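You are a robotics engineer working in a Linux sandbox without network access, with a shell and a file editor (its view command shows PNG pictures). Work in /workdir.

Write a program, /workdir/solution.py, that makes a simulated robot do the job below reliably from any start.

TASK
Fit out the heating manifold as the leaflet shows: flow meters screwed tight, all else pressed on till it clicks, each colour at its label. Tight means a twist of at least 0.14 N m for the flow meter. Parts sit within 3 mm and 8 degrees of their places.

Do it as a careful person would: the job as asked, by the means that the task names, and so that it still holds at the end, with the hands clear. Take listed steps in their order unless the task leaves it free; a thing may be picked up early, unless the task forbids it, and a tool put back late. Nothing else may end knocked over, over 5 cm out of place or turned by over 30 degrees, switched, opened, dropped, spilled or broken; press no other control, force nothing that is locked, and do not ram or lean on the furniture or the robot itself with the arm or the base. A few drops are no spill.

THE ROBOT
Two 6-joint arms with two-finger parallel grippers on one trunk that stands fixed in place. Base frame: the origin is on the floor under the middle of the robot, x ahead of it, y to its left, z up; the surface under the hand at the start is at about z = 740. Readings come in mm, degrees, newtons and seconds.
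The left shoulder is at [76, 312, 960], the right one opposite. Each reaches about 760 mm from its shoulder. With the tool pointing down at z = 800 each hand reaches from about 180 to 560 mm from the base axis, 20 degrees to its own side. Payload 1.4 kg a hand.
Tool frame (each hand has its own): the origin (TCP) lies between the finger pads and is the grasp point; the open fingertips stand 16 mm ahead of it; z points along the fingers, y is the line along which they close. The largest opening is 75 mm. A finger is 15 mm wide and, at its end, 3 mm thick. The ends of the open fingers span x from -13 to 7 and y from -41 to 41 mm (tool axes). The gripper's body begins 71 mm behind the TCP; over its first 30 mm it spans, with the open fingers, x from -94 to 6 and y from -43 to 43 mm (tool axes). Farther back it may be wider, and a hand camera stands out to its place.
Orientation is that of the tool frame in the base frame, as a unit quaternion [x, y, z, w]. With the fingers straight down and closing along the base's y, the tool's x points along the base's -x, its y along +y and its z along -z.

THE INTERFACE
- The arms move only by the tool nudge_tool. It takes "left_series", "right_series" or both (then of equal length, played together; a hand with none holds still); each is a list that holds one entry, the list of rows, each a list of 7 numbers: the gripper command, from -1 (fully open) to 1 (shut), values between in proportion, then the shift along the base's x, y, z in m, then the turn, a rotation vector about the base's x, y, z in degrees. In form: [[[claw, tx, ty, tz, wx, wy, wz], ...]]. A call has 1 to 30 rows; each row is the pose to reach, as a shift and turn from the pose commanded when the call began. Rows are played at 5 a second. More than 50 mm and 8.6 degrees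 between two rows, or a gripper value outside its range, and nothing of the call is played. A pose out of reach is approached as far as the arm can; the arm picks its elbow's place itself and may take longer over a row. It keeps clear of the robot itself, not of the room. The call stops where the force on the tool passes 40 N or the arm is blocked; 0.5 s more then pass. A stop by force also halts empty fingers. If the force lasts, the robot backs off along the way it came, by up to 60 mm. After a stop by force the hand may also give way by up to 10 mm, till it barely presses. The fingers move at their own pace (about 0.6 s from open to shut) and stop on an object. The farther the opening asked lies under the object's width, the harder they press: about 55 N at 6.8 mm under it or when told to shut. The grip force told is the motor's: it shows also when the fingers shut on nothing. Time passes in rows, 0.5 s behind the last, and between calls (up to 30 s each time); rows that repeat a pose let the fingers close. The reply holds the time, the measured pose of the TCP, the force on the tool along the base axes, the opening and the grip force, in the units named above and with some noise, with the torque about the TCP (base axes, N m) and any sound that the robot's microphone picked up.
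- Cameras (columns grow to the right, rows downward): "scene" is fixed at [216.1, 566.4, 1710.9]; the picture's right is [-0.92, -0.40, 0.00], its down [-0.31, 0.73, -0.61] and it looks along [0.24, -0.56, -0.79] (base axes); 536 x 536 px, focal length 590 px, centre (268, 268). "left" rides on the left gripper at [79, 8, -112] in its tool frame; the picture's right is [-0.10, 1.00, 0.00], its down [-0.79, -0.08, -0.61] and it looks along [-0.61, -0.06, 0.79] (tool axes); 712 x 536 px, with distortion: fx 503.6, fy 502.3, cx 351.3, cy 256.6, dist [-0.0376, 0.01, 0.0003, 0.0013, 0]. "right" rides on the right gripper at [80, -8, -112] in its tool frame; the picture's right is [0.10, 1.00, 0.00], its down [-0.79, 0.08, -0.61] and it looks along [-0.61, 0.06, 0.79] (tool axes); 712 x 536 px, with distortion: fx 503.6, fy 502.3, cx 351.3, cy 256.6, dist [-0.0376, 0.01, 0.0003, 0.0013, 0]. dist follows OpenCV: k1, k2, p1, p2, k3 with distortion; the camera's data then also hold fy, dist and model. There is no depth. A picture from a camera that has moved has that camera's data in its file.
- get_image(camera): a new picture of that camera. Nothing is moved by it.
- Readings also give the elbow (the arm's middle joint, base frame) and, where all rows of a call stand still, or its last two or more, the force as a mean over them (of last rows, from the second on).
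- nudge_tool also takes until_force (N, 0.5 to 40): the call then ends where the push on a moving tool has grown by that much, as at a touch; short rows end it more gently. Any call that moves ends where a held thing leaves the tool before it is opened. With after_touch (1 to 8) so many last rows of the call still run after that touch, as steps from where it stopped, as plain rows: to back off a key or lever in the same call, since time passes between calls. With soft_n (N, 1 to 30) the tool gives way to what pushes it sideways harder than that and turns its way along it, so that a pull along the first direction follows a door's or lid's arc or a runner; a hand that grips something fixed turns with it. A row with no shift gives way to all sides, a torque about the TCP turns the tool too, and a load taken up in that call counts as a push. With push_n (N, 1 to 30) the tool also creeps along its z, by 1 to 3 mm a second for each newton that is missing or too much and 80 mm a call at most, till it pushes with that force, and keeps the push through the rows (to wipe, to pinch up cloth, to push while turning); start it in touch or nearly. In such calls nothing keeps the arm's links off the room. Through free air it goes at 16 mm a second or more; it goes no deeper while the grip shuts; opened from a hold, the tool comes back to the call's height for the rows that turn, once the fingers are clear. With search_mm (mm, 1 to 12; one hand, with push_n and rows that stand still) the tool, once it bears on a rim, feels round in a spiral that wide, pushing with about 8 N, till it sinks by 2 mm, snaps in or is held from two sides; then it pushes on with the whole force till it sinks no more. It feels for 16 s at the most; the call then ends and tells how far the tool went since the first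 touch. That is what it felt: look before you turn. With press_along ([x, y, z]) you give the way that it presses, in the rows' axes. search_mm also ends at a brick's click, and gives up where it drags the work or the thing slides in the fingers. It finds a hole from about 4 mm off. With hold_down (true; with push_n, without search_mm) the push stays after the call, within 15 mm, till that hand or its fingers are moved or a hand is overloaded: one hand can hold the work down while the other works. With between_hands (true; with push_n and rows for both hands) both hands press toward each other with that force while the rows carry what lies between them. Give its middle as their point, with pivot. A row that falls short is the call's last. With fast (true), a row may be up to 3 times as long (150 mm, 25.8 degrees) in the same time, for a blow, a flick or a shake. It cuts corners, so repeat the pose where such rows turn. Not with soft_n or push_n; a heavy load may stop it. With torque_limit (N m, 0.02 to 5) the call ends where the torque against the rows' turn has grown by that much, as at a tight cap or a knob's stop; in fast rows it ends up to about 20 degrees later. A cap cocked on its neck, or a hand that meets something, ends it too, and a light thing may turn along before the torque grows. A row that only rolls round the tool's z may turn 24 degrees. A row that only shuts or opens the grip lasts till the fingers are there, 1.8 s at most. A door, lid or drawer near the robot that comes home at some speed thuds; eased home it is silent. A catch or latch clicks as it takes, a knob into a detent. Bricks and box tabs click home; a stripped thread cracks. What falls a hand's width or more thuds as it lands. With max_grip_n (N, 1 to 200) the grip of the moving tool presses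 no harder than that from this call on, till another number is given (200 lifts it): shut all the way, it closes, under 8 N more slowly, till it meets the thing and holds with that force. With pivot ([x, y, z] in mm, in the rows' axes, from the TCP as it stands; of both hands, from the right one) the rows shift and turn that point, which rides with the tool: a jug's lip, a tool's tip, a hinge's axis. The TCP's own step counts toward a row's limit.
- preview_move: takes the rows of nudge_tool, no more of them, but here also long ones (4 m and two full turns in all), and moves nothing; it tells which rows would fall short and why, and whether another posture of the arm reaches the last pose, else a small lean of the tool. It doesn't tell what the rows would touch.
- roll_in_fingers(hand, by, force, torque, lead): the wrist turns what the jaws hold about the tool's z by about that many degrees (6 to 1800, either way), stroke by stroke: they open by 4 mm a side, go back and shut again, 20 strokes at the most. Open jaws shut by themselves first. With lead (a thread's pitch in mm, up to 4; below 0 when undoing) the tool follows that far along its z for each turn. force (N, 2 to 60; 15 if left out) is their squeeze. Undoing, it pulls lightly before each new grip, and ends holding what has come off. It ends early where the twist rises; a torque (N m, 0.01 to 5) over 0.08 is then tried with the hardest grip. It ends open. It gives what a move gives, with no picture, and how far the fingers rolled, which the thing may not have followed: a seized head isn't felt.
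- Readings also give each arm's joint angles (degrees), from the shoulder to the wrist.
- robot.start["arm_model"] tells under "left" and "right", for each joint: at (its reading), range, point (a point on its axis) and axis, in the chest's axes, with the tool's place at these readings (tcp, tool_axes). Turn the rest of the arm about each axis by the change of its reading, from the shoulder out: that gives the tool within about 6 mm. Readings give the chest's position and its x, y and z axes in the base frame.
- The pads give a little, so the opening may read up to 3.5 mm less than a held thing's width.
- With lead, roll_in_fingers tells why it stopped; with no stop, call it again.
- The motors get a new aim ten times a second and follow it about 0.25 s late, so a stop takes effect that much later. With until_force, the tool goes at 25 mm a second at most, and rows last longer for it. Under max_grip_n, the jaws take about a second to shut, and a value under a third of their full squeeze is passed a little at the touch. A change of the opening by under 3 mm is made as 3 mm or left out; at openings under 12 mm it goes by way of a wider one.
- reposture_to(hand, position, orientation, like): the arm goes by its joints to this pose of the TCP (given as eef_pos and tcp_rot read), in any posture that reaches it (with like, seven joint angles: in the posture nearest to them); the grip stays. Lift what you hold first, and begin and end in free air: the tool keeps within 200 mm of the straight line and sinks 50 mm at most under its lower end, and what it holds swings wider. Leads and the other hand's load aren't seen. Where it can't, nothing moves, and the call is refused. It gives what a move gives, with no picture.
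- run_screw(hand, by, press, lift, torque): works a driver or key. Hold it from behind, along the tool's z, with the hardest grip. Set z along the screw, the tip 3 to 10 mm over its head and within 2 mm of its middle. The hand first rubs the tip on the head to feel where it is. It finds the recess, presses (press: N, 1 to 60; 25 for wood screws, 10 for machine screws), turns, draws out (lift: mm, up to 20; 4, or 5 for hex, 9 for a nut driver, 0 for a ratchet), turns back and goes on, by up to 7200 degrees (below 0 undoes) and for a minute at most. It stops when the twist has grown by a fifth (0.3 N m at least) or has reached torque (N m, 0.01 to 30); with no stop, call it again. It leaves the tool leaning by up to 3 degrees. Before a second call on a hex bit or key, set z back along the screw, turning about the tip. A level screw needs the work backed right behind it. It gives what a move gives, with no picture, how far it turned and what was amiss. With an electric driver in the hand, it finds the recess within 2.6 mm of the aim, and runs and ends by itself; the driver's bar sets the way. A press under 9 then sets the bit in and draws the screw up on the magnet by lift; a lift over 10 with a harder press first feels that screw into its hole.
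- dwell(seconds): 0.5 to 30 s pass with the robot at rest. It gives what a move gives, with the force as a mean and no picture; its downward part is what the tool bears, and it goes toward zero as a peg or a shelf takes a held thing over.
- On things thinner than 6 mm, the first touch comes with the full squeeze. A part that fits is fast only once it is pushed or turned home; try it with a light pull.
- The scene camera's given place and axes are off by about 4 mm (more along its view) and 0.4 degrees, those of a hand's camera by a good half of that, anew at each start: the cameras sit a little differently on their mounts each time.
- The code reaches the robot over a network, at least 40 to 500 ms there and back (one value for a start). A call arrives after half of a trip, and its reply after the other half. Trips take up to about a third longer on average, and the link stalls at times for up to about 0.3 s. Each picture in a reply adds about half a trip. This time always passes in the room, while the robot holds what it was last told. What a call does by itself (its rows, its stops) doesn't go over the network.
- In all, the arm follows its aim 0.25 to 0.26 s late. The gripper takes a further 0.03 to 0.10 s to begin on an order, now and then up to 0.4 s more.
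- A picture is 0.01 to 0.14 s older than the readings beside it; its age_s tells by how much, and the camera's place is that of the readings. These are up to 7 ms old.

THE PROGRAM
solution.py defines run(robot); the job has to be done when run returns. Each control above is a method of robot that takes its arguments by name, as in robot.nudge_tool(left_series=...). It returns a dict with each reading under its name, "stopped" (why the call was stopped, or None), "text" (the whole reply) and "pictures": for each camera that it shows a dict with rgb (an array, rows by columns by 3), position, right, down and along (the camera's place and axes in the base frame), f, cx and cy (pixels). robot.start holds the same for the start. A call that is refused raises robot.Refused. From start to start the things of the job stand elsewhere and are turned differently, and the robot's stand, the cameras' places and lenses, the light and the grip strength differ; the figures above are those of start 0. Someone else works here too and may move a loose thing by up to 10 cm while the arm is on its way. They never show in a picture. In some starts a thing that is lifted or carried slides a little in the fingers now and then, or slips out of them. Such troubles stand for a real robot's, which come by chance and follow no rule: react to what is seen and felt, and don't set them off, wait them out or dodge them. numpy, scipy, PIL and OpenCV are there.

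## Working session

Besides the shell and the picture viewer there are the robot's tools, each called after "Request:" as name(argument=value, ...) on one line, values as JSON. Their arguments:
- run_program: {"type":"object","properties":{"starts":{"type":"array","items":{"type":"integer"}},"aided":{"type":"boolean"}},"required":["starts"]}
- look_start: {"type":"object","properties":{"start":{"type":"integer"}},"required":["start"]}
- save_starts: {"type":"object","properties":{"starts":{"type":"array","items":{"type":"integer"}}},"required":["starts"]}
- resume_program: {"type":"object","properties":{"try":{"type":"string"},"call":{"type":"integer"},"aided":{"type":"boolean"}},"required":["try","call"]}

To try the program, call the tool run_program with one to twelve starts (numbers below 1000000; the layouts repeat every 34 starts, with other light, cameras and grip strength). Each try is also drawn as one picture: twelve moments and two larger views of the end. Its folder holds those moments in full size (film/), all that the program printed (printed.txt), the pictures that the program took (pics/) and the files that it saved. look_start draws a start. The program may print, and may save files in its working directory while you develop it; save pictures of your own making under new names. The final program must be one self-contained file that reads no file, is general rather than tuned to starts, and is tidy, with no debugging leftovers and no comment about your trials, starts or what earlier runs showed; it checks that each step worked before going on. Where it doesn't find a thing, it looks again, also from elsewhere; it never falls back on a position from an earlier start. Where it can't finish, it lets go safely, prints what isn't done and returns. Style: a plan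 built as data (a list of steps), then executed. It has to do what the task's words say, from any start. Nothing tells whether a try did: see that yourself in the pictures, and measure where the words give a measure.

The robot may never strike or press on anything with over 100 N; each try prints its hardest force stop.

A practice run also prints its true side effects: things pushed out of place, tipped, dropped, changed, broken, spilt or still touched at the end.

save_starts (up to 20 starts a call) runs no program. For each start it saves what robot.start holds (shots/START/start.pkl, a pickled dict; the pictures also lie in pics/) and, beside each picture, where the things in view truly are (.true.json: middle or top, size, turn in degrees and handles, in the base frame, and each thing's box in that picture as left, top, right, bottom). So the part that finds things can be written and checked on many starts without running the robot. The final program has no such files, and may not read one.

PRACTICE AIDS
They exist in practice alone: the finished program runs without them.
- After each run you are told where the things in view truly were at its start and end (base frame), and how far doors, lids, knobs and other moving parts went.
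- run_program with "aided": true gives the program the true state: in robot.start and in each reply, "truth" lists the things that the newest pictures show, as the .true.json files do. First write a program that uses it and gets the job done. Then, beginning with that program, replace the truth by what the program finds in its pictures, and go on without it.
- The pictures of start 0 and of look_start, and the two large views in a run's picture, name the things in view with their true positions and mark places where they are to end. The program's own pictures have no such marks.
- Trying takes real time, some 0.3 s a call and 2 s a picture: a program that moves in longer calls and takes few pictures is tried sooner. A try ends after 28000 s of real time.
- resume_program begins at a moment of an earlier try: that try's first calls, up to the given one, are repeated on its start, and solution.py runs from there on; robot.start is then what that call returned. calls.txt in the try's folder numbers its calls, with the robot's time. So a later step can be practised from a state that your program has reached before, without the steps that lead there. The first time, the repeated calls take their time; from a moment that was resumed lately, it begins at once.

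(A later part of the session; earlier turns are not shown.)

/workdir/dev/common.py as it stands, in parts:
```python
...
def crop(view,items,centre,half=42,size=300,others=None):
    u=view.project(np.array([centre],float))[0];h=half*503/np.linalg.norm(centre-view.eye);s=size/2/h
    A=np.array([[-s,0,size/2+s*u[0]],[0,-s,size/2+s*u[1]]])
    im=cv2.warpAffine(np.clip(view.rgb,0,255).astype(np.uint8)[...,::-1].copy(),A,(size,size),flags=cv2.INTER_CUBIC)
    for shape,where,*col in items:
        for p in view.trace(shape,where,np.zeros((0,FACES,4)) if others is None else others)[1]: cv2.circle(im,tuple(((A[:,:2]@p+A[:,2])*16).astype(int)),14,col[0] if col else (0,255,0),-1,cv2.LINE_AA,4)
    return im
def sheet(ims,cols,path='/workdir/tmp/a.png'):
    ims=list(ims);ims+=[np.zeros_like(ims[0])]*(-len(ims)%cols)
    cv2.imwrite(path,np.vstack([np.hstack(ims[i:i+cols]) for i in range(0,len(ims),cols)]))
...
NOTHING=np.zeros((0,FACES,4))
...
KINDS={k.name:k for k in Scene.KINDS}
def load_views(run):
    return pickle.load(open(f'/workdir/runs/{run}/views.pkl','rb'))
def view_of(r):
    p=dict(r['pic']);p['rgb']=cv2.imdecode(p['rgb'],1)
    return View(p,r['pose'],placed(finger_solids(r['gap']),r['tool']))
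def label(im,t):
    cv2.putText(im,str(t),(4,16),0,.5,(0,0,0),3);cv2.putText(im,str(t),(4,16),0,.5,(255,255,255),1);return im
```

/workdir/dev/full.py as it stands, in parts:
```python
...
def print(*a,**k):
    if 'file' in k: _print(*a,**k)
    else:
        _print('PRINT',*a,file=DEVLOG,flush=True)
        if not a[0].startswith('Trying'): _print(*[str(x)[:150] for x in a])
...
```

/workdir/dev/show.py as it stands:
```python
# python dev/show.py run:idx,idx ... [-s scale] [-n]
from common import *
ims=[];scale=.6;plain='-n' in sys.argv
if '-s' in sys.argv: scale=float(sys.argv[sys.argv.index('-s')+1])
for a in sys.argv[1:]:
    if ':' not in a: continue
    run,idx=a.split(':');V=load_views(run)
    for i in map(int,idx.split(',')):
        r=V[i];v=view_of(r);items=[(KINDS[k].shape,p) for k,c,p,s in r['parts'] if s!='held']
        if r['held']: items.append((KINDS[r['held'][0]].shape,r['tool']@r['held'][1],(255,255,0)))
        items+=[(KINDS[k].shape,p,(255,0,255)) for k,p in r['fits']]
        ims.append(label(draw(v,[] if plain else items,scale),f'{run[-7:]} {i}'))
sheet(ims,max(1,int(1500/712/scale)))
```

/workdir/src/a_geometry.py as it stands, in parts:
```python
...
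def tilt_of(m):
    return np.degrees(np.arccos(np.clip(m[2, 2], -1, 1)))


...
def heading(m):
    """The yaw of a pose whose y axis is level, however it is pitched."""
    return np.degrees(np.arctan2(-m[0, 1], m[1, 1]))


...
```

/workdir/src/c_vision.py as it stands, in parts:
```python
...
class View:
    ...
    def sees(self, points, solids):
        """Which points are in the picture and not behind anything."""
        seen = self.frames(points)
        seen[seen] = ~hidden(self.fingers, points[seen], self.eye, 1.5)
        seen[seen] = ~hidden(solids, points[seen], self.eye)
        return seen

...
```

Request:
run_program(starts=[38,39,41,42])

```text
start 38: the program ran to its end; ended at 2457 s after 989 calls; force stops 0; side effects: none; picture: runs/030_start38/film.png
truly, at the start (base frame, mm): flow meter middle [477.0, 323.0, 777.0], turned -113.0 degrees; flow meter middle [534.0, 299.0, 777.0], turned -113.0 degrees; flow meter middle [591.0, 275.0, 777.0], turned -113.0 degrees; flow meter middle [648.0, 251.0, 777.0], turned -113.0 degrees; lock collar middle [381.0, -214.0, 750.0], turned -106.0 degrees; lock collar middle [494.0, -283.0, 750.0], turned -89.0 degrees; lock collar middle [583.0, -309.0, 750.0], turned -58.0 degrees; lock collar middle [679.0, -271.0, 750.0], turned -57.0 degrees; valve head middle [559.0, -399.0, 766.0], turned -90.0 degrees; valve head middle [366.0, -365.0, 766.0], turned -66.0 degrees; valve head middle [644.0, -439.0, 766.0], turned -101.0 degrees; valve head middle [449.0, -382.0, 766.0], turned -115.0 degrees; pipe thermometer middle [500.0, 378.0, 759.0], turned -113.0 degrees; pipe thermometer middle [557.0, 354.0, 759.0], turned -113.0 degrees; wing handle middle [473.0, -481.0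, 752.0], turned -93.0 degrees; wing handle middle [585.0, -500.0, 752.0], turned -98.0 degrees
truly, at the end (base frame, mm): flow meter middle [485.0, -50.0, 834.0], turned -74.0 degrees; flow meter middle [485.0, 5.0, 834.0], turned 19.0 degrees; flow meter middle [592.0, 275.0, 777.0], turned -113.0 degrees; flow meter middle [648.0, 251.0, 777.0], turned -113.0 degrees; lock collar middle [485.0, 5.0, 824.0], turned -76.0 degrees; lock collar middle [494.0, -283.0, 750.0], turned -89.0 degrees; lock collar middle [485.0, -50.0, 824.0], turned 161.0 degrees; lock collar middle [679.0, -271.0, 750.0], turned -57.0 degrees; valve head middle [571.0, -394.0, 766.0], turned -99.0 degrees; valve head middle [366.0, -365.0, 766.0], turned -66.0 degrees; valve head middle [585.0, -105.0, 864.0], turned 75.0 degrees; valve head middle [585.0, -160.0, 864.0], turned -167.0 degrees; pipe thermometer middle [499.0, 378.0, 759.0], turned -113.0 degrees; pipe thermometer middle [556.0, 354.0, 759.0], turned -113.0 degrees; wing handle middle [473.0, -481.0, 752.0], turned -93.0 degrees; wing handle middle [580.0, -524.0, 752.0], turned -98.0 degrees

start 39: the program ran to its end; ended at 4355 s after 1754 calls; force stops 0; side effects: none; picture: runs/030_start39/film.png
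truly, at the start (base frame, mm): flow meter middle [456.0, 253.0, 777.0], turned -74.0 degrees; flow meter middle [516.0, 270.0, 777.0], turned -74.0 degrees; flow meter middle [576.0, 287.0, 777.0], turned -74.0 degrees; flow meter middle [635.0, 303.0, 777.0], turned -74.0 degrees; lock collar middle [378.0, -285.0, 750.0], turned -81.0 degrees; lock collar middle [483.0, -297.0, 750.0], turned -103.0 degrees; lock collar middle [559.0, -315.0, 750.0], turned -85.0 degrees; lock collar middle [669.0, -299.0, 750.0], turned -98.0 degrees; valve head middle [565.0, -398.0, 766.0], turned -76.0 degrees; valve head middle [302.0, -303.0, 766.0], turned -69.0 degrees; valve head middle [687.0, -392.0, 766.0], turned -82.0 degrees; valve head middle [414.0, -387.0, 766.0], turned -73.0 degrees; pipe thermometer middle [440.0, 311.0, 759.0], turned -74.0 degrees; pipe thermometer middle [500.0, 328.0, 759.0], turned -74.0 degrees; wing handle middle [410.0, -504.0, 752.0], turned -57.0 degrees; wing handle middle [496.0, -374.0, 752.0], turned -79.0 degrees
truly, at the end (base frame, mm): flow meter middle [485.0, 5.0, 834.0], turned -19.0 degrees; flow meter middle [485.0, -50.0, 834.0], turned 77.0 degrees; flow meter middle [311.0, -9.0, 770.0], turned -47.0 degrees; flow meter middle [635.0, 304.0, 777.0], turned -74.0 degrees; lock collar middle [485.0, -50.0, 824.0], turned -57.0 degrees; lock collar middle [483.0, -297.0, 750.0], turned -103.0 degrees; lock collar middle [485.0, 5.0, 824.0], turned 131.0 degrees; lock collar middle [669.0, -299.0, 750.0], turned -98.0 degrees; valve head middle [559.0, -397.0, 766.0], turned -74.0 degrees; valve head middle [302.0, -303.0, 766.0], turned -69.0 degrees; valve head middle [585.0, -105.0, 864.0], turned 39.0 degrees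; valve head middle [585.0, -160.0, 864.0], turned -30.0 degrees; pipe thermometer middle [440.0, 311.0, 759.0], turned -74.0 degrees; pipe thermometer middle [499.0, 328.0, 759.0], turned -74.0 degrees; wing handle middle [410.0, -504.0, 752.0], turned -57.0 degrees; wing handle middle [496.0, -374.0, 752.0], turned -79.0 degrees

start 41: the program ran to its end; ended at 3094 s after 1417 calls; force stops 0; side effects: none; picture: runs/030_start41/film.png
truly, at the start (base frame, mm): flow meter middle [332.0, 326.0, 777.0], turned -121.0 degrees; flow meter middle [386.0, 294.0, 777.0], turned -121.0 degrees; flow meter middle [439.0, 262.0, 777.0], turned -121.0 degrees; flow meter middle [492.0, 230.0, 777.0], turned -121.0 degrees; lock collar middle [339.0, -196.0, 750.0], turned -109.0 degrees; lock collar middle [481.0, -290.0, 750.0], turned -98.0 degrees; lock collar middle [575.0, -310.0, 750.0], turned -73.0 degrees; lock collar middle [727.0, -285.0, 750.0], turned -79.0 degrees; valve head middle [565.0, -403.0, 766.0], turned -81.0 degrees; valve head middle [390.0, -388.0, 766.0], turned -110.0 degrees; valve head middle [725.0, -385.0, 766.0], turned -88.0 degrees; valve head middle [501.0, -399.0, 766.0], turned -76.0 degrees; pipe thermometer middle [363.0, 377.0, 759.0], turned -121.0 degrees; pipe thermometer middle [416.0, 345.0, 759.0], turned -121.0 degrees; wing handle middle [436.0, -498.0, 752.0], turned -66.0 degrees; wing handle middle [675.0, -482.0, 752.0], turned -75.0 degrees
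truly, at the end (base frame, mm): flow meter middle [440.0, -1.0, 752.0], turned -86.0 degrees; flow meter middle [439.0, 266.0, 777.0], turned -129.0 degrees; flow meter middle [309.0, -5.0, 770.0], turned -106.0 degrees; lock collar middle [485.0, -50.0, 824.0], turned -102.0 degrees; lock collar middle [481.0, -290.0, 750.0], turned -98.0 degrees; lock collar middle [556.0, -327.0, 750.0], turned 22.0 degrees; lock collar middle [727.0, -285.0, 750.0], turned -79.0 degrees; valve head middle [565.0, -403.0, 766.0], turned -81.0 degrees; valve head middle [390.0, -388.0, 766.0], turned -110.0 degrees; valve head middle [585.0, -105.0, 864.0], turned -42.0 degrees; valve head middle [585.0, -160.0, 864.0], turned -15.0 degrees; pipe thermometer middle [360.0, 10.0, 752.0], turned 93.0 degrees; pipe thermometer middle [420.0, 352.0, 759.0], turned -125.0 degrees; wing handle middle [436.0, -498.0, 752.0], turned -66.0 degrees; wing handle middle [675.0, -482.0, 752.0], turned -75.0 degrees; air vent middle [485.0, -215.0, 833.0], turned -90.0 degrees

start 42: the program ran to its end; ended at 15237 s after 4687 calls; force stops 0; side effects: none; picture: runs/030_start42/film.png
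truly, at the start (base frame, mm): flow meter middle [471.0, 230.0, 777.0], turned -80.0 degrees; flow meter middle [532.0, 240.0, 777.0], turned -80.0 degrees; flow meter middle [593.0, 251.0, 777.0], turned -80.0 degrees; flow meter middle [654.0, 262.0, 777.0], turned -80.0 degrees; lock collar middle [360.0, -278.0, 750.0], turned -111.0 degrees; lock collar middle [509.0, -337.0, 750.0], turned -93.0 degrees; lock collar middle [688.0, -240.0, 750.0], turned -64.0 degrees; lock collar middle [704.0, -299.0, 750.0], turned -93.0 degrees; valve head middle [573.0, -379.0, 766.0], turned -109.0 degrees; valve head middle [383.0, -393.0, 766.0], turned -103.0 degrees; valve head middle [662.0, -380.0, 766.0], turned -74.0 degrees; valve head middle [480.0, -396.0, 766.0], turned -81.0 degrees; pipe thermometer middle [460.0, 289.0, 759.0], turned -80.0 degrees; pipe thermometer middle [521.0, 300.0, 759.0], turned -80.0 degrees; wing handle middle [398.0, -479.0, 752.0], turned -103.0 degrees; wing handle middle [451.0, -519.0, 752.0], turned -130.0 degrees
truly, at the end (base frame, mm): flow meter middle [461.0, 190.0, 765.0], turned 45.0 degrees; flow meter middle [485.0, 5.0, 834.0], turned 50.0 degrees; flow meter middle [485.0, -50.0, 834.0], turned -113.0 degrees; flow meter middle [653.0, 263.0, 777.0], turned -80.0 degrees; lock collar middle [485.0, 5.0, 824.0], turned -73.0 degrees; lock collar middle [511.0, -424.0, 757.0], turned -93.0 degrees; lock collar middle [485.0, -50.0, 824.0], turned -48.0 degrees; lock collar middle [704.0, -299.0, 750.0], turned -93.0 degrees; valve head middle [553.0, -379.0, 766.0], turned -117.0 degrees; valve head middle [383.0, -393.0, 766.0], turned -103.0 degrees; valve head middle [585.0, -105.0, 864.0], turned 152.0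 degrees; valve head middle [224.0, 164.0, 761.0], turned 145.0 degrees; pipe thermometer middle [460.0, 290.0, 759.0], turned -80.0 degrees; pipe thermometer middle [521.0, 300.0, 759.0], turned -82.0 degrees; wing handle middle [398.0, -479.0, 752.0], turned -103.0 degrees; wing handle middle [451.0, -519.0, 752.0], turned -130.0 degrees
```

```bash
cd /workdir; for s in 38 39 41 42; do echo == $s; grep -h "TROUBLE\|CARRY\|DONE\|Trace\|Error" runs/030_start$s/dev.txt | grep -v "dropped$" | sed -E 's/(screw in|press on) the [a-z ]+ at (circuit [0-9]|the [a-z]+ bar) ?//; s/  +/ /g; s/\[ /[/g; s/\.0//g; s/flow meter/M/; s/lock collar/C/; s/valve head/H/; s/air vent/V/; s/CARRY //; s/TROUBLE /!/' | cut -c1-90 > tmp/l$s.txt; wc -l tmp/l$s.txt; done; cat tmp/l38.txt tmp/l39.txt
```

```text
== 38
60 tmp/l38.txt
== 39
66 tmp/l39.txt
== 41
82 tmp/l41.txt
== 42
72 tmp/l42.txt
[76] M [-1 377 747] t0 l g25/21 lean 22 -0>-38 w -10 to [-50 82.5] t0
[94] !DROPPED M [-4 377 851]
[107] M [-16 379 777] t99 l g25/21 lean 98 -18>-135 w -5.7 to [-204 91] t99
[129] M [-204 86 757] t99 r g25/21 lean -100 45>45 w -0.4 to [-164 91] t99
[151] M [-164 91 757] t99 r g16/40 lean -54 45>-53 w -18.5 to [-225 70] t0
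[173] M [-222 72 740] t0 r g25/21 lean 22 53>38 w -10.1 to [-50 82.5] t0
[278] DONE 
[278] M [-59 400 747] t0 l g25/21 lean 30 -0>-53 w -12.6 to [-50 27.5] t0
[297] !DROPPED M [-35 322 887]
[316] M [-96 356 763] t99 l g25/21 lean -38 -25>-128 w -15.9 to [-185 70] t0
[319] !the part has to be taken in another way
[319] M [-93 355 757] t99 l g16/40 lean -42 -25>30 w -17.8 to [-225 70] t0
[341] M [-214 68 740] t0 r g25/21 lean 14 45>30 w -8.1 to [-50 27.5] t0
[441] DONE 
[441] C [-155 -137 740] t0 r g33/13 lean 22 15>45 w -5.9 to [-50 82.5] t0
[456] !DROPPED C [-152 -134 817]
[463] C [-142 -132 740] t0 r g33/13 lean 22 15>45 w -5.9 to [-50 82.5] t0
[491] DONE 
[491] C [47 -231 739] t0 r g33/13 lean 18 -0>23 w -7.4 to [-50 27.5] t0
[504] !the fingers do not get hold of the part
[504] C [48 -231 739] t0 r g33/13 lean 22 -60>30 steep w -7.9 to [-50 27.5] t0
[521] !DROPPED C [58 -229 793]
[528] C [96 -284 760] t180 r g33/6 lean -130 22>-45 w -19.2 to [-217.6 62.6] t90
[545] !the right arm was stopped: stopped in row 13 (right hand): the arm was blocked (for
[554] C [-152 -17 757] t90 r g33/13 lean -36 105>120 w -17.1 to [-185 70] t0
[577] C [-184 72 740] t0 r g33/13 lean 14 45>15 w -4.8 to [-50 27.5] t0
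[605] DONE 
[605] purple H [107 -361 740] t0 r g42/38 lean 34 -15>23 w -8.6 to [50 -27.5] t0
[619] !DROPPED purple H [103 -360 881]
[626] purple H [104 -390 760] t90 r g42/38 lean -46 -50>135 w -16.3 to [-150 70] t0
[648] purple H [-148 69 740] t0 r g42/38 lean 34 45>23 w -8.7 to [50 -27.5] t0
[676] DONE 
[676] orange H [-87 -304 741] t0 r g42/42 lean 30 -15>45 w -9.5 to [50 -82.5] t0
[693] !DROPPED orange H [-89 -302 865]
[700] orange H [-70 -350 762] t90 r g42/38 lean -90 -125>45 w -5.3 to [-166.6 88.4] t90
[719] orange H [-167 86 761] t90 r g42/38 lean -42 45>128 w -14.7 to [-150 70] t0
[740] orange H [-149 72 740] t0 r g42/42 lean 30 45>45 w -9.5 to [50 -82.5] t0
[765] DONE 
[765] V [138 384 746] t0 l g32/39 lean 54 -0>-53 w -22.8 to [-50 -137.5] t0
[783] !DROPPED V [121 387 833]
[796] V [137 386 747] t0 l g32/39 lean 54 -0>-53 w -22.9 to [-50 -137.5] t0
[799] !the part is not where it was
[811] V [137 387 747] t0 l g32/39 lean 54 -0>-53 w -22.9 to [-50 -137.5] t0
[814] !the part is not where it was
[826] V [139 387 747] t0 l g32/39 lean 54 -0>-53 w -22.9 to [-50 -137.5] t0
[829] !the part is not where it was
[841] V [137 386 748] t0 l g32/39 lean 54 -0>-53 w -22.9 to [-50 -137.5] t0
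[844] !the part is not where it was
[856] V [137 386 747] t0 l g32/39 lean 54 -0>-53 w -22.9 to [-50 -137.5] t0
[859] !the part is not where it was
[871] V [138 387 747] t0 l g32/39 lean 54 -0>-53 w -22.9 to [-50 -137.5] t0
[874] !the part is not where it was
[886] V [138 387 747] t0 l g32/39 lean 54 -0>-53 w -22.9 to [-50 -137.5] t0
[889] !the part is not where it was
[889] !gave up trying to 
[901] V [79 408 747] t0 l g32/39 lean 26 -0>-45 w -6.9 to [-185 70] t0
[919] !DROPPED V [58 407 906]
[926] V [48 401 776] t90 l g32/39 lean -28 35>15 w -14.9 to [-225 70] t0
[950] V [-219 69 740] t0 r g32/39 lean 26 53>15 w -6.9 to [50 -137.5] t0
[977] DONE 
[76] M [-78 333 747] t0 l g25/21 lean 22 -8>-38 w -10 to [-50 82.5] t0
[93] !DROPPED M [-80 334 851]
[112] M [-100 327 776] t99 l g25/21 lean -100 15>-45 w -3 to [-164 49] t99
[131] M [-163 51 757] t99 l g16/40 lean -46 -45>45 w -18.2 to [-225 70] t0
[153] M [-228 70 740] t0 l g25/21 lean 22 -53>-38 w -10.1 to [-50 82.5] t0
[244] DONE 
[244] M [41 365 747] t0 l g25/21 lean 30 -0>-53 w -12.5 to [-50 27.5] t0
[263] !DROPPED M [37 339 911]
[270] M [-19 349 747] t0 l g25/21 lean 10 -8>-45 w -2.7 to [-185 70] t0
[285] !the left arm was stopped: stopped in row 24 (left hand): the held thing left the to
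[663] M [47 286 762] t99 l g25/21 lean -106 102>-45 w -16.3 to [-204 49] t99
[767] M [-202 51 757] t99 l g25/21 lean -100 -45>-45 w -0.6 to [-204 49] t99
[786] M [-203 50 757] t99 l g25/21 lean -100 -45>-45 w -0.6 to [-204 49] t99
[807] M [-202 48 757] t99 l g25/21 lean -100 -45>-45 w -0.6 to [-204 49] t99
[825] M [-202 50 757] t99 l g25/21 lean -100 -45>-45 w -0.6 to [-204 49] t99
[845] M [-202 50 757] t99 l g25/21 lean -100 -45>-45 w -0.6 to [-204 49] t99
[863] M [-203 50 757] t99 l g25/21 lean -100 -45>-45 w -0.6 to [-204 49] t99
[881] M [-206 49 757] t99 l g25/21 lean -100 -45>-45 w -0.7 to [-204 49] t99
[900] !no hand can bring the part to its place
[900] M [-203 51 757] t99 l g16/40 lean -100 -45>-45 w -2.6 to [-204 49] t99
[919] M [-205 48 757] t99 l g16/40 lean -100 -45>-45 w -2.7 to [-204 49] t99
[938] M [-207 49 757] t99 l g16/40 lean -100 -45>-45 w -2.7 to [-204 49] t99
[952] !the fingers do not get hold of the part
[952] M [-200 56 757] t99 l g25/21 lean -80 -40>-45 w -4.8 to [-129 -1] t99
[972] M [-131 -2 757] t99 l g16/40 lean -46 -45>38 w -19.5 to [-225 70] t0
[992] M [-181 106 757] t99 l g16/40 lean 62 67>-45 w -20 to [-150 20] t0
[1013] M [-147 20 740] t0 r g25/21 lean 14 38>30 w -8 to [-50 27.5] t0
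[1119] DONE 
[1119] C [24 -238 739] t0 r g33/13 lean 22 -0>45 w -6 to [-50 82.5] t0
[1134] !DROPPED C [21 -236 878]
[1141] C [115 -370 757] t90 r g33/13 lean -56 2>45 w -9.8 to [-177.6 27.4] t90
[1165] C [-179 27 757] t90 r g33/13 lean -36 45>-67 steep w -15.9 to [-185 20] t0
[1186] C [-185 22 740] t0 r g33/13 lean 22 38>45 w -6 to [-50 82.5] t0
[1213] DONE 
[1213] C [-157 -207 739] t0 r g33/13 lean 18 -0>23 w -4.9 to [-50 27.5] t0
[1227] !DROPPED C [-156 -207 832]
[1234] C [-157 -203 741] t0 r g33/13 lean 18 -0>23 w -4.9 to [-50 27.5] t0
[1260] DONE 
[1260] purple H [151 -315 741] t0 r g42/42 lean 42 -8>23 w -13.2 to [50 -27.5] t0
[1276] !DROPPED purple H [143 -315 841]
[1286] purple H [97 -328 764] t90 r g42/26 lean -66 0>45 w -9 to [-131.6 88.4] t90
[1289] !the part is not where it was
[1289] purple H [156 -346 762] t90 r g42/42 lean -40 -10>120 w -14.4 to [-185 20] t0
[1311] purple H [-185 19 740] t0 r g42/38 lean 34 38>23 w -8.7 to [50 -27.5] t0
[1342] DONE 
[1342] orange H [-122 -309 742] t0 r g42/42 lean 34 -15>45 w -9.8 to [50 -82.5] t0
[1356] !DROPPED orange H [-78 -282 901]
[1399] orange H [-244 -319 764] t90 r g42/38 lean 56 12>38 w -12.9 to [-150 20] t0
[1419] orange H [-147 22 740] t0 r g42/42 lean 34 38>45 w -9.8 to [50 -82.5] t0
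[1448] DONE 
[1448] V [26 423 747] t0 l g32/33 lean 14 7>-45 w -4.3 to [-150 70] t0
[1465] !DROPPED V [14 421 863]
[1596] V [10 418 774] t90 l g32/33 lean 102 20>-135 w -8 to [-164.8 40.2] t90
[1619] V [-166 38 756] t90 r g32/39 lean -42 45>128 w -14.9 to [-150 70] t0
[1646] V [-150 72 740] t0 r g32/39 lean 10 53>7 w -3.1 to [-50 -137.5] t0
[1673] DONE 
[1673] V [90 442 747] t0 l g32/33 lean 30 7>-45 w -7.6 to [-150 70] t0
[1692] !DROPPED V [80 442 884]
[1708] !no hand can get at the part
[1714] !no hand can get at the part
[1720] !no hand can get at the part
[1726] !no hand can get at the part
[1732] !no hand can get at the part
[1738] !no hand can get at the part
[1744] !no hand can get at the part
[1744] !gave up trying to 
```

```bash
cd /workdir && cat tmp/l41.txt tmp/l42.txt; grep -h "real time" runs/030*/dev.txt
```

```text
[76] M [-149 372 747] t0 l g25/21 lean 18 -0>-38 w -9 to [-50 82.5] t0
[93] !DROPPED M [-152 371 817]
[103] red thermometer [-167 465 748] t0 l g40/20 lean 10 76>-37 w -7.1 to [-150 70] t0
[124] M [-193 416 775] t99 l g25/21 lean 102 19>-135 w -5.5 to [-204 41] t99
[144] M [-205 43 757] t99 r g25/21 lean -100 45>45 w -0.3 to [-204 41] t99
[165] M [-205 40 757] t99 r g25/21 lean -100 45>45 w -0.3 to [-204 41] t99
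[183] M [-204 40 757] t99 r g25/21 lean -100 45>45 w -0.3 to [-204 41] t99
[202] M [-206 40 757] t99 r g25/21 lean -100 45>45 w -0.3 to [-204 41] t99
[221] M [-205 42 757] t99 r g25/21 lean -100 45>45 w -0.3 to [-204 41] t99
[240] M [-206 40 757] t99 r g25/21 lean -100 45>45 w -0.3 to [-204 41] t99
[260] !no hand can bring the part to its place
[260] M [-205 41 757] t99 r g16/40 lean -100 45>45 w -2.3 to [-204 41] t99
[277] !the fingers do not get hold of the part
[277] M [-211 45 758] t99 r g25/21 lean -80 51>45 w -4.6 to [-204 41] t99
[297] M [-204 41 757] t99 r g25/21 lean -82 45>45 w -4.3 to [-204 41] t99
[318] M [-206 39 757] t99 r g25/21 lean -82 45>45 w -4.3 to [-204 41] t99
[338] M [-205 40 757] t99 r g25/21 lean -82 45>45 w -4.3 to [-204 41] t99
[357] M [-206 40 757] t99 r g25/21 lean -82 45>45 w -4.3 to [-204 41] t99
[376] M [-205 41 757] t99 r g25/21 lean -82 45>45 w -4.3 to [-204 41] t99
[395] M [-203 39 757] t99 r g25/21 lean -82 45>45 w -4.3 to [-204 41] t99
[415] M [-203 40 757] t99 r g25/21 lean -82 45>45 w -4.3 to [-204 41] t99
[435] !no hand can bring the part to its place
[435] M [-205 42 757] t99 r g25/21 lean -118 45>45 w -4.8 to [-204 41] t99
[453] M [-211 36 757] t99 r g25/21 lean -118 45>45 w -4.8 to [-204 41] t99
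[472] M [-204 39 757] t99 r g25/21 lean -118 45>45 w -4.8 to [-204 41] t99
[490] M [-210 37 757] t99 r g25/21 lean -118 45>45 w -4.8 to [-204 41] t99
[509] M [-206 37 757] t99 r g25/21 lean -118 45>45 w -4.8 to [-204 41] t99
[528] M [-204 41 757] t99 r g25/21 lean -118 45>45 w -4.8 to [-204 41] t99
[547] M [-204 41 757] t99 r g25/21 lean -118 45>45 w -4.8 to [-204 41] t99
[568] M [-204 40 757] t99 r g25/21 lean -118 45>45 w -4.8 to [-204 41] t99
[588] !no hand can bring the part to its place
[588] M [-206 38 757] t99 r g16/40 lean -84 45>45 w -6 to [-204 91] t99
[607] M [-203 90 757] t99 r g25/21 lean -100 45>45 w -0.6 to [-204 91] t99
[625] M [-202 90 757] t99 r g25/21 lean -100 45>45 w -0.6 to [-204 91] t99
[643] M [-203 91 757] t99 r g25/21 lean -100 45>45 w -0.6 to [-204 91] t99
[662] M [-203 89 757] t99 r g25/21 lean -100 45>45 w -0.6 to [-204 91] t99
[680] M [-203 90 757] t99 r g25/21 lean -100 45>45 w -0.6 to [-204 91] t99
[699] M [-204 92 757] t99 r g25/21 lean -100 45>45 w -0.6 to [-204 91] t99
[718] M [-202 90 757] t99 r g25/21 lean -100 45>45 w -0.6 to [-204 91] t99
[737] !no hand can bring the part to its place
[737] M [-204 90 757] t99 r g16/40 lean -100 45>45 w -2.6 to [-204 91] t99
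[754] !the fingers do not get hold of the part
[754] M [-207 90 757] t99 r g25/21 lean -82 48>45 w -4.3 to [-164 91] t99
[777] M [-166 91 757] t99 r g16/40 lean -54 45>-53 w -18.5 to [-225 70] t0
[794] !the right arm was stopped: stopped in row 3 (right hand): the arm was blocked (fore
[794] !gave up trying to 
[798] !DROPPED M [-215 64 880]
[799] M [-149 377 748] t0 l g25/21 lean 26 -0>-38 w -11 to [-50 27.5] t0
[892] DONE 
[892] C [40 -234 738] t0 r g33/13 lean 18 -0>30 w -4.6 to [-50 27.5] t0
[909] !DROPPED C [38 -234 846]
[916] C [-196 -118 740] t0 r g33/13 lean 18 23>30 w -4.6 to [-50 27.5] t0
[943] DONE 
[943] purple H [188 -308 741] t0 r g42/42 lean 50 -15>23 w -21.5 to [50 -27.5] t0
[960] !DROPPED purple H [161 -244 895]
[970] purple H [57 -234 792] t180 r g42/26 lean -122 8>-15 w -16 to [-199.9 63.3] t90
[991] purple H [-196 65 761] t90 l g42/42 lean -90 -15>-45 w -1.4 to [-131.6 51.6] t90
[1003] !the left arm was stopped: stopped in row 6 (left hand): the held thing left the to
[1010] purple H [-193 69 764] t90 l g42/42 lean -90 -18>-45 w -1.3 to [-131.6 51.6] t90
[1029] purple H [-134 51 761] t90 l g42/38 lean -38 -45>23 w -14.2 to [-225 70] t0
[1050] purple H [-222 69 740] t0 r g42/38 lean 34 53>23 w -8.7 to [50 -27.5] t0
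[1080] DONE 
[1080] orange H [-35 -321 742] t0 r g42/42 lean 34 -15>45 w -9.8 to [50 -82.5] t0
[1095] !DROPPED orange H [-40 -320 888]
[1102] orange H [-64 -319 741] t0 r g42/42 lean 34 -15>45 w -9.8 to [50 -82.5] t0
[1126] DONE 
[1126] V [-64 395 748] t0 l g32/39 lean 50 -15>-53 w -21.3 to [-50 -137.5] t0
[1147] !DROPPED V [-74 396 858]
[1166] V [55 594 754] t90 l g32/39 lean 138 -38>-135 w -19 to [-204.8 90.2] t90
[1188] V [-204 91 756] t90 r g32/39 lean -52 45>-53 steep w -18.8 to [-225 70] t0
[1194] !the part is not where it was
[1194] V [-184 427 748] t0 l g32/39 lean 50 45>-53 w -22 to [-50 -137.5] t0
[1199] !the part is not where it was
[1245] V [-194 89 757] t90 r g32/39 lean -52 45>-53 w -16.8 to [-225 70] t0
[1269] V [-222 70 740] t0 r g32/33 lean 10 53>15 w -2.8 to [-50 -137.5] t0
[1297] DONE 
[1297] V [-12 361 746] t0 l g32/33 lean 10 -0>-45 w -7.4 to [-185 70] t0
[1314] !the left arm was stopped: stopped in row 7 (left hand): the held thing left the to
[1336] M [-45 313 747] t0 l g25/21 lean 10 -67>-53 w -4.9 to [-225 70] t0
[1356] V [-16 358 775] t90 l g32/39 lean -52 17>68 w -18.2 to [-185 20] t0
[1377] V [-183 17 740] t0 r g32/39 lean 26 38>15 w -7.5 to [50 -137.5] t0
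[1406] DONE 
[76] M [-5 319 747] t0 l g25/21 lean 22 -8>-38 w -10.1 to [-50 82.5] t0
[94] !DROPPED M [-9 319 878]
[101] M [-9 322 776] t99 l g25/21 lean 110 -2>-135 w -6.8 to [-204 91] t99
[104] !the part is not where it was
[104] M [-11 321 777] t99 l g25/21 lean 112 4>-135 w -7 to [-204 91] t99
[125] M [-204 94 757] t99 r g25/21 lean -100 45>45 w -0.6 to [-164 91] t99
[131] !the part is not where it was
[142] M [-214 102 757] t99 r g25/21 lean -100 53>45 w -0.3 to [-164 91] t99
[163] M [-162 90 757] t99 r g16/40 lean -54 45>-53 w -19.3 to [-225 70] t0
[183] M [-222 73 740] t0 r g25/21 lean 18 53>38 w -9 to [-50 82.5] t0
[273] DONE 
[273] M [-66 308 747] t0 l g25/21 lean 26 -8>-45 w -12.5 to [-50 27.5] t0
[292] !DROPPED M [-69 308 866]
[500] !no hand can get at the part
[716] !no hand can get at the part
[900] M [57 329 747] t0 l g25/21 lean 26 -8>-45 w -12.5 to [-50 27.5] t0
[998] DONE 
[998] C [-173 -200 740] t0 r g33/13 lean 22 7>45 w -5.9 to [-50 82.5] t0
[1013] !DROPPED C [-174 -201 815]
[1020] C [-172 -190 741] t0 r g33/13 lean 22 7>45 w -5.9 to [-50 82.5] t0
[1047] DONE 
[1047] C [-25 -259 740] t0 r g33/13 lean 14 23>15 w -5.2 to [-50 27.5] t0
[1062] !DROPPED C [-24 -260 812]
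[1257] C [154 -164 739] t0 r g33/13 lean 38 15>30 steep w -10.6 to [-50 27.5] t0
[1285] DONE 
[1285] purple H [126 -303 741] t0 r g42/38 lean 34 -8>23 w -8.6 to [50 -27.5] t0
[1303] !DROPPED purple H [111 -302 889]
[1310] purple H [95 -259 762] t90 r g42/26 lean -70 -2>45 w -7 to [-131.6 88.4] t90
[1331] purple H [-134 86 761] t90 r g42/38 lean -42 45>128 w -14.7 to [-150 70] t0
[1351] purple H [-150 70 740] t0 r g42/38 lean 30 45>23 w -7.6 to [50 -27.5] t0
[1376] DONE 
[1376] orange H [-54 -318 742] t0 r g42/42 lean 30 -15>45 w -8.8 to [50 -82.5] t0
[1394] !DROPPED orange H [-10 -259 908]
[1428] orange H [-245 -258 764] t90 r g42/42 lean 98 0>135 w -6 to [-166.6 51.6] t90
[1443] !the right arm was stopped: stopped in row 30 (right hand): the held thing left the
[1452] orange H [-199 189 763] t90 l g42/42 lean 62 -82>-45 steep w -14.6 to [-150 70] t0
[1472] orange H [-150 68 740] t0 r g42/42 lean 30 45>45 w -8.8 to [50 -82.5] t0
[1488] !the right arm was stopped: stopped in row 6 (right hand): the held thing left the 
[1703] !no such part is to be found
[1917] !no such part is to be found
[2131] !no such part is to be found
[2345] !no such part is to be found
[2559] !no such part is to be found
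[2559] !gave up trying to 
[2559] V [47 391 747] t0 l g32/39 lean 54 -0>-53 w -22.8 to [-50 -137.5] t0
[2572] !the left arm was stopped: stopped in row 6 (left hand): the held thing left the to
[2579] V [47 390 747] t0 l g32/39 lean 54 -0>-53 w -22.8 to [-50 -137.5] t0
[2598] !DROPPED V [35 393 917]
[2611] V [45 393 749] t0 l g32/39 lean 54 -0>-53 w -22.8 to [-50 -137.5] t0
[2614] !the part is not where it was
[2626] V [45 394 748] t0 l g32/39 lean 54 -0>-53 w -22.8 to [-50 -137.5] t0
[2629] !the part is not where it was
[2641] V [46 394 747] t0 l g32/39 lean 54 -0>-53 w -22.8 to [-50 -137.5] t0
[2644] !the part is not where it was
[2656] V [46 393 748] t0 l g32/39 lean 54 -0>-53 w -22.8 to [-50 -137.5] t0
[2659] !the part is not where it was
[2671] V [46 394 748] t0 l g32/39 lean 54 -0>-53 w -22.8 to [-50 -137.5] t0
[2674] !the part is not where it was
[2686] V [45 394 748] t0 l g32/39 lean 54 -0>-53 w -22.8 to [-50 -137.5] t0
[2689] !the part is not where it was
[2689] !gave up trying to 
[2701] V [45 394 748] t0 l g32/33 lean 18 -0>-53 w -6.6 to [-225 70] t0
[2718] !DROPPED V [16 357 907]
[2942] V [107 400 746] t0 l g32/33 lean 34 -0>-45 w -8.6 to [-185 70] t0
[3182] !no hand can get at the part
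[3444] !no hand can get at the part
[3679] !no hand can get at the part
[3945] !no hand can get at the part
[4160] !no hand can get at the part
[4415] !no hand can get at the part
[4680] !no hand can get at the part
[4680] !gave up trying to 
[989] real time 2453.77 cpu 504.46
[1754] real time 4304.44 cpu 1277.03
[1417] real time 3179.59 cpu 654.56
[4687] real time 14979.17 cpu 6754.55
```

```bash
cd /workdir/dev && cat > vi.py <<'E'
# python vi.py run call.. : view indices just after these calls
from common import *
V=load_views(sys.argv[1])
for c in map(int,sys.argv[2:]): print(c,[i for i,r in enumerate(V) if r['call']>c][:1],end='; ')
print()
E
python vi.py 030_start38 783 796; python vi.py 030_start39 263 285 1692 1708; python vi.py 030_start42 292 1062 2598 2611 2718 2942
```

```text
783 [135]; 796 [139]; 
263 [50]; 285 [55]; 1692 [373]; 1708 [378]; 
292 [55]; 1062 [265]; 2598 [655]; 2611 [659]; 2718 [692]; 2942 [763]; 
```

```bash
cd /workdir/dev && cat > zm.py <<'E'
# python zm.py run:idx,.. x,y,z [half] : crops about a world point; several groups allowed
from common import *
ims=[];A=sys.argv[1:];plain='-n' in A;A=[a for a in A if a!='-n']
for a,c in zip(A[::2],A[1::2]):
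    run,idx=a.split(':');V=load_views(run);c=list(map(float,c.split(',')))
    for i in map(int,idx.split(',')):
        r=V[i];v=view_of(r);items=[(KINDS[k].shape,p) for k,_,p,s in r['parts'] if s!='held']
        ims.append(label(crop(v,[] if plain else items,np.array(c[:3]),c[3] if len(c)>3 else 70,330),f'{run[-7:]} {i}'))
sheet(ims,4)
E
python zm.py 030_start38:135,136,138,139 137,386,775 030_start42:655,656,658,659 45,393,775 030_start39:373,374,376,378 70,430,770
```

```text
(no output)
```

View /workdir/tmp/a.png

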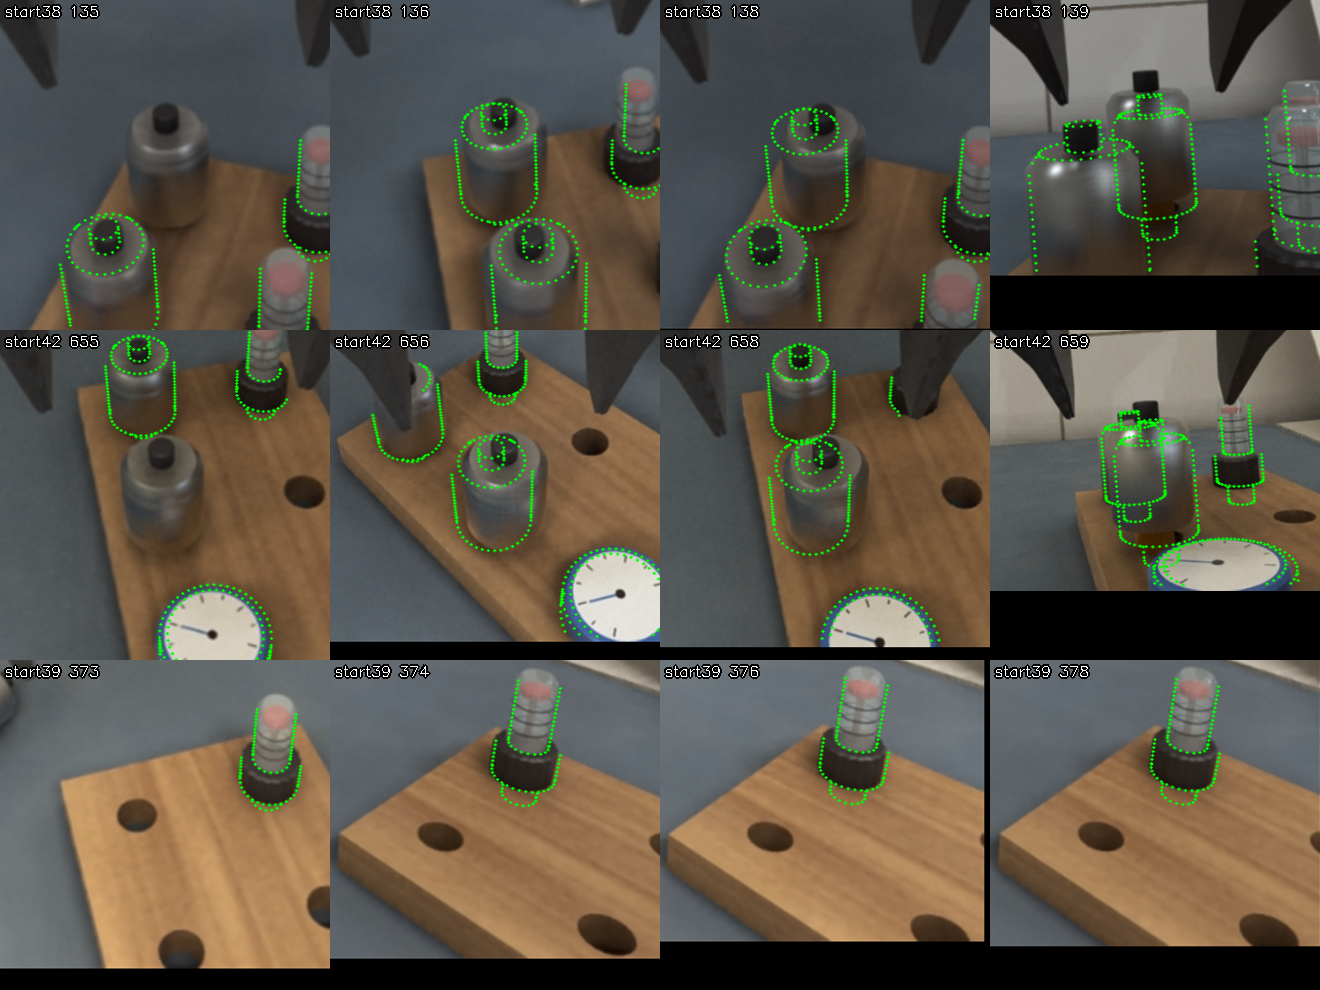

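```bash
cd /workdir/dev && python - <<'E'
from common import *
for run,i,k in (('030_start39',380,'air vent'),('030_start42',124,'flow meter'),('030_start42',330,'lock collar'),('030_start42',-1,'air vent')):
    print(run,[(n,p[:3,3].round(),round(tilt_of(p)),round(heading(p))) for n,c,p,s in load_views(run)[i]['parts'] if n==k and s=='loose'])
E
python show.py 030_start39:373,375 030_start42:55,56,265,266,692,693 -s 0.52
```

```text
030_start39 [('air vent', array([186.00, -94.00, 756.00]), 90, -90), ('air vent', array([124.00, 546.00, 756.00]), 87, -41)]
030_start42 [('flow meter', array([ 57.00, 329.00, 747.00]), 0, 0), ('flow meter', array([119.00, 340.00, 747.00]), 0, 0)]
030_start42 [('lock collar', array([ 154.00, -163.00,  738.00]), 0, 0), ('lock collar', array([ 177.00, -211.00,  734.00]), 0, 0)]
030_start42 [('air vent', array([-187.00,   75.00,  740.00]), 0, 0), ('air vent', array([143.00, 117.00, 754.00]), 83, -12), ('air vent', array([  9.00, 147.00, 757.00]), 90, 0)]
```

View /workdir/tmp/a.png

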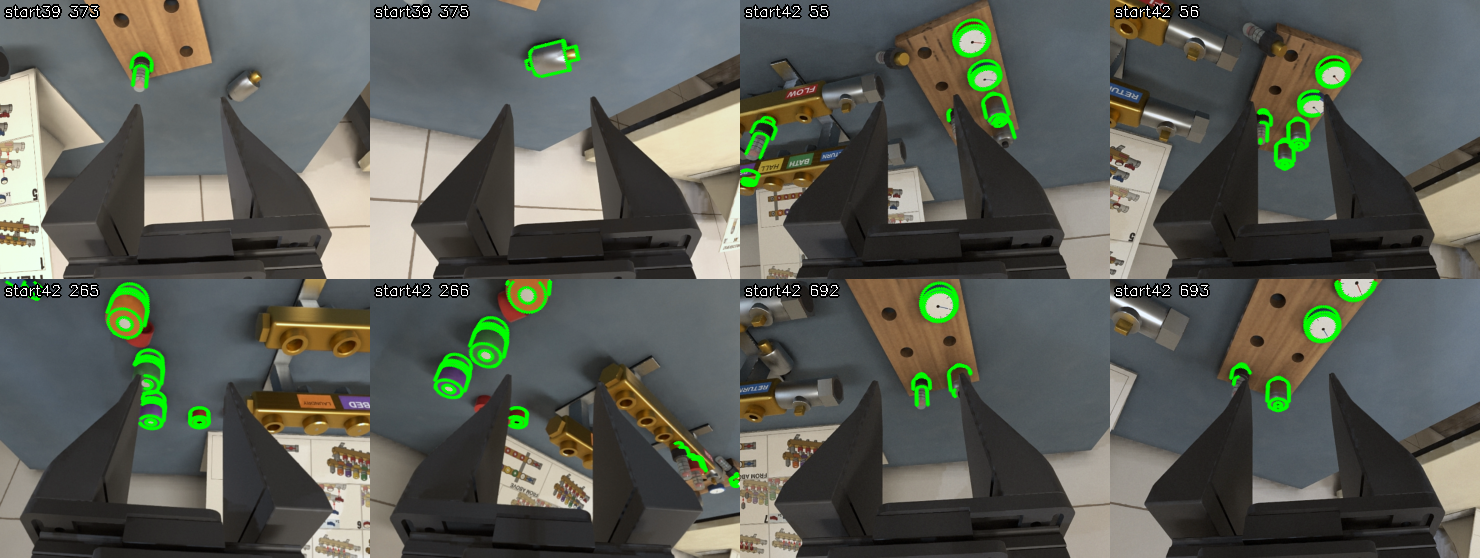

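```bash
cd /workdir/dev && python - <<'E'
from common import *
V=load_views('030_start42');ims=[]
for c,rng in (((-24,-347,757),range(265,330)),((-72,268,765),range(55,120))):
    c=np.array(c,float);S=[]
    for i in rng:
        r=V[i];v=view_of(r)
        if v.sees(c[None],NOTHING)[0]: S.append((np.linalg.norm(v.eye-c),i))
    print([i for d,i in sorted(S)[:8]],len(S))
    for d,i in sorted(S)[:8]: ims.append(label(crop(view_of(V[i]),[],c,55,330),f'{i} {d:.0f}'))
sheet(ims,4)
E
```

```text
[292, 269, 279, 293, 270, 280, 268, 291] 23
[84, 85, 86, 60, 56, 58, 55, 57] 14
```

View /workdir/tmp/a.png

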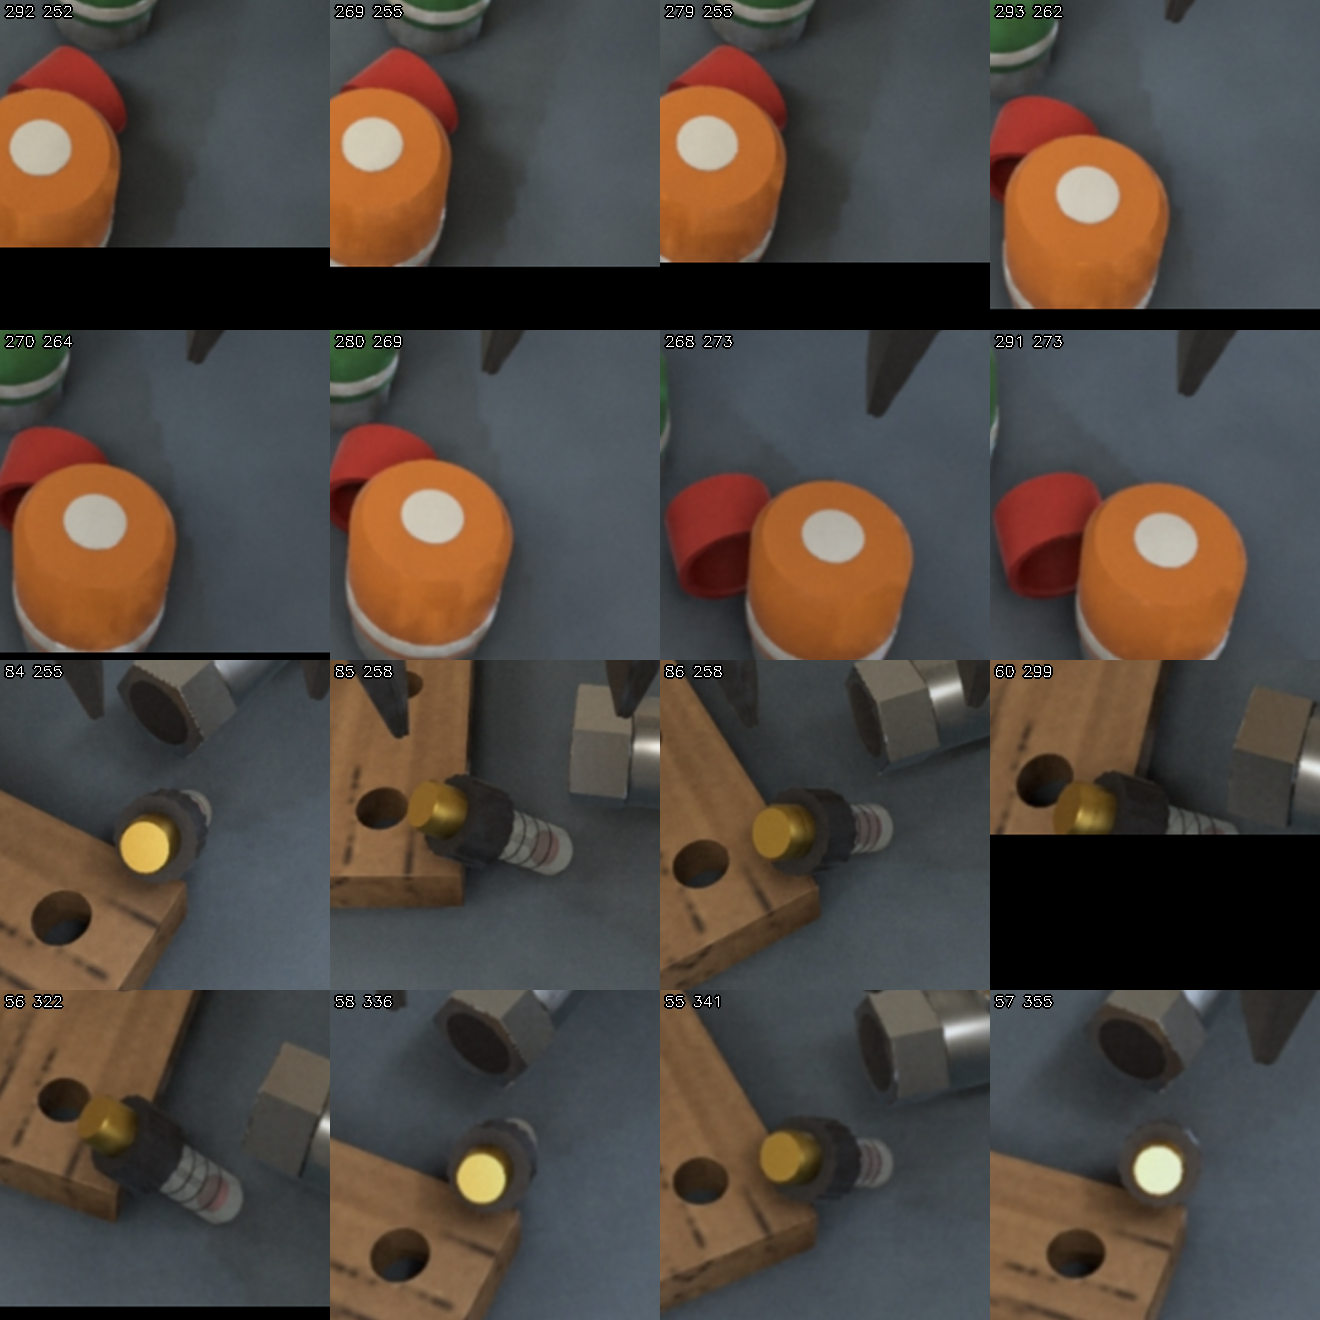

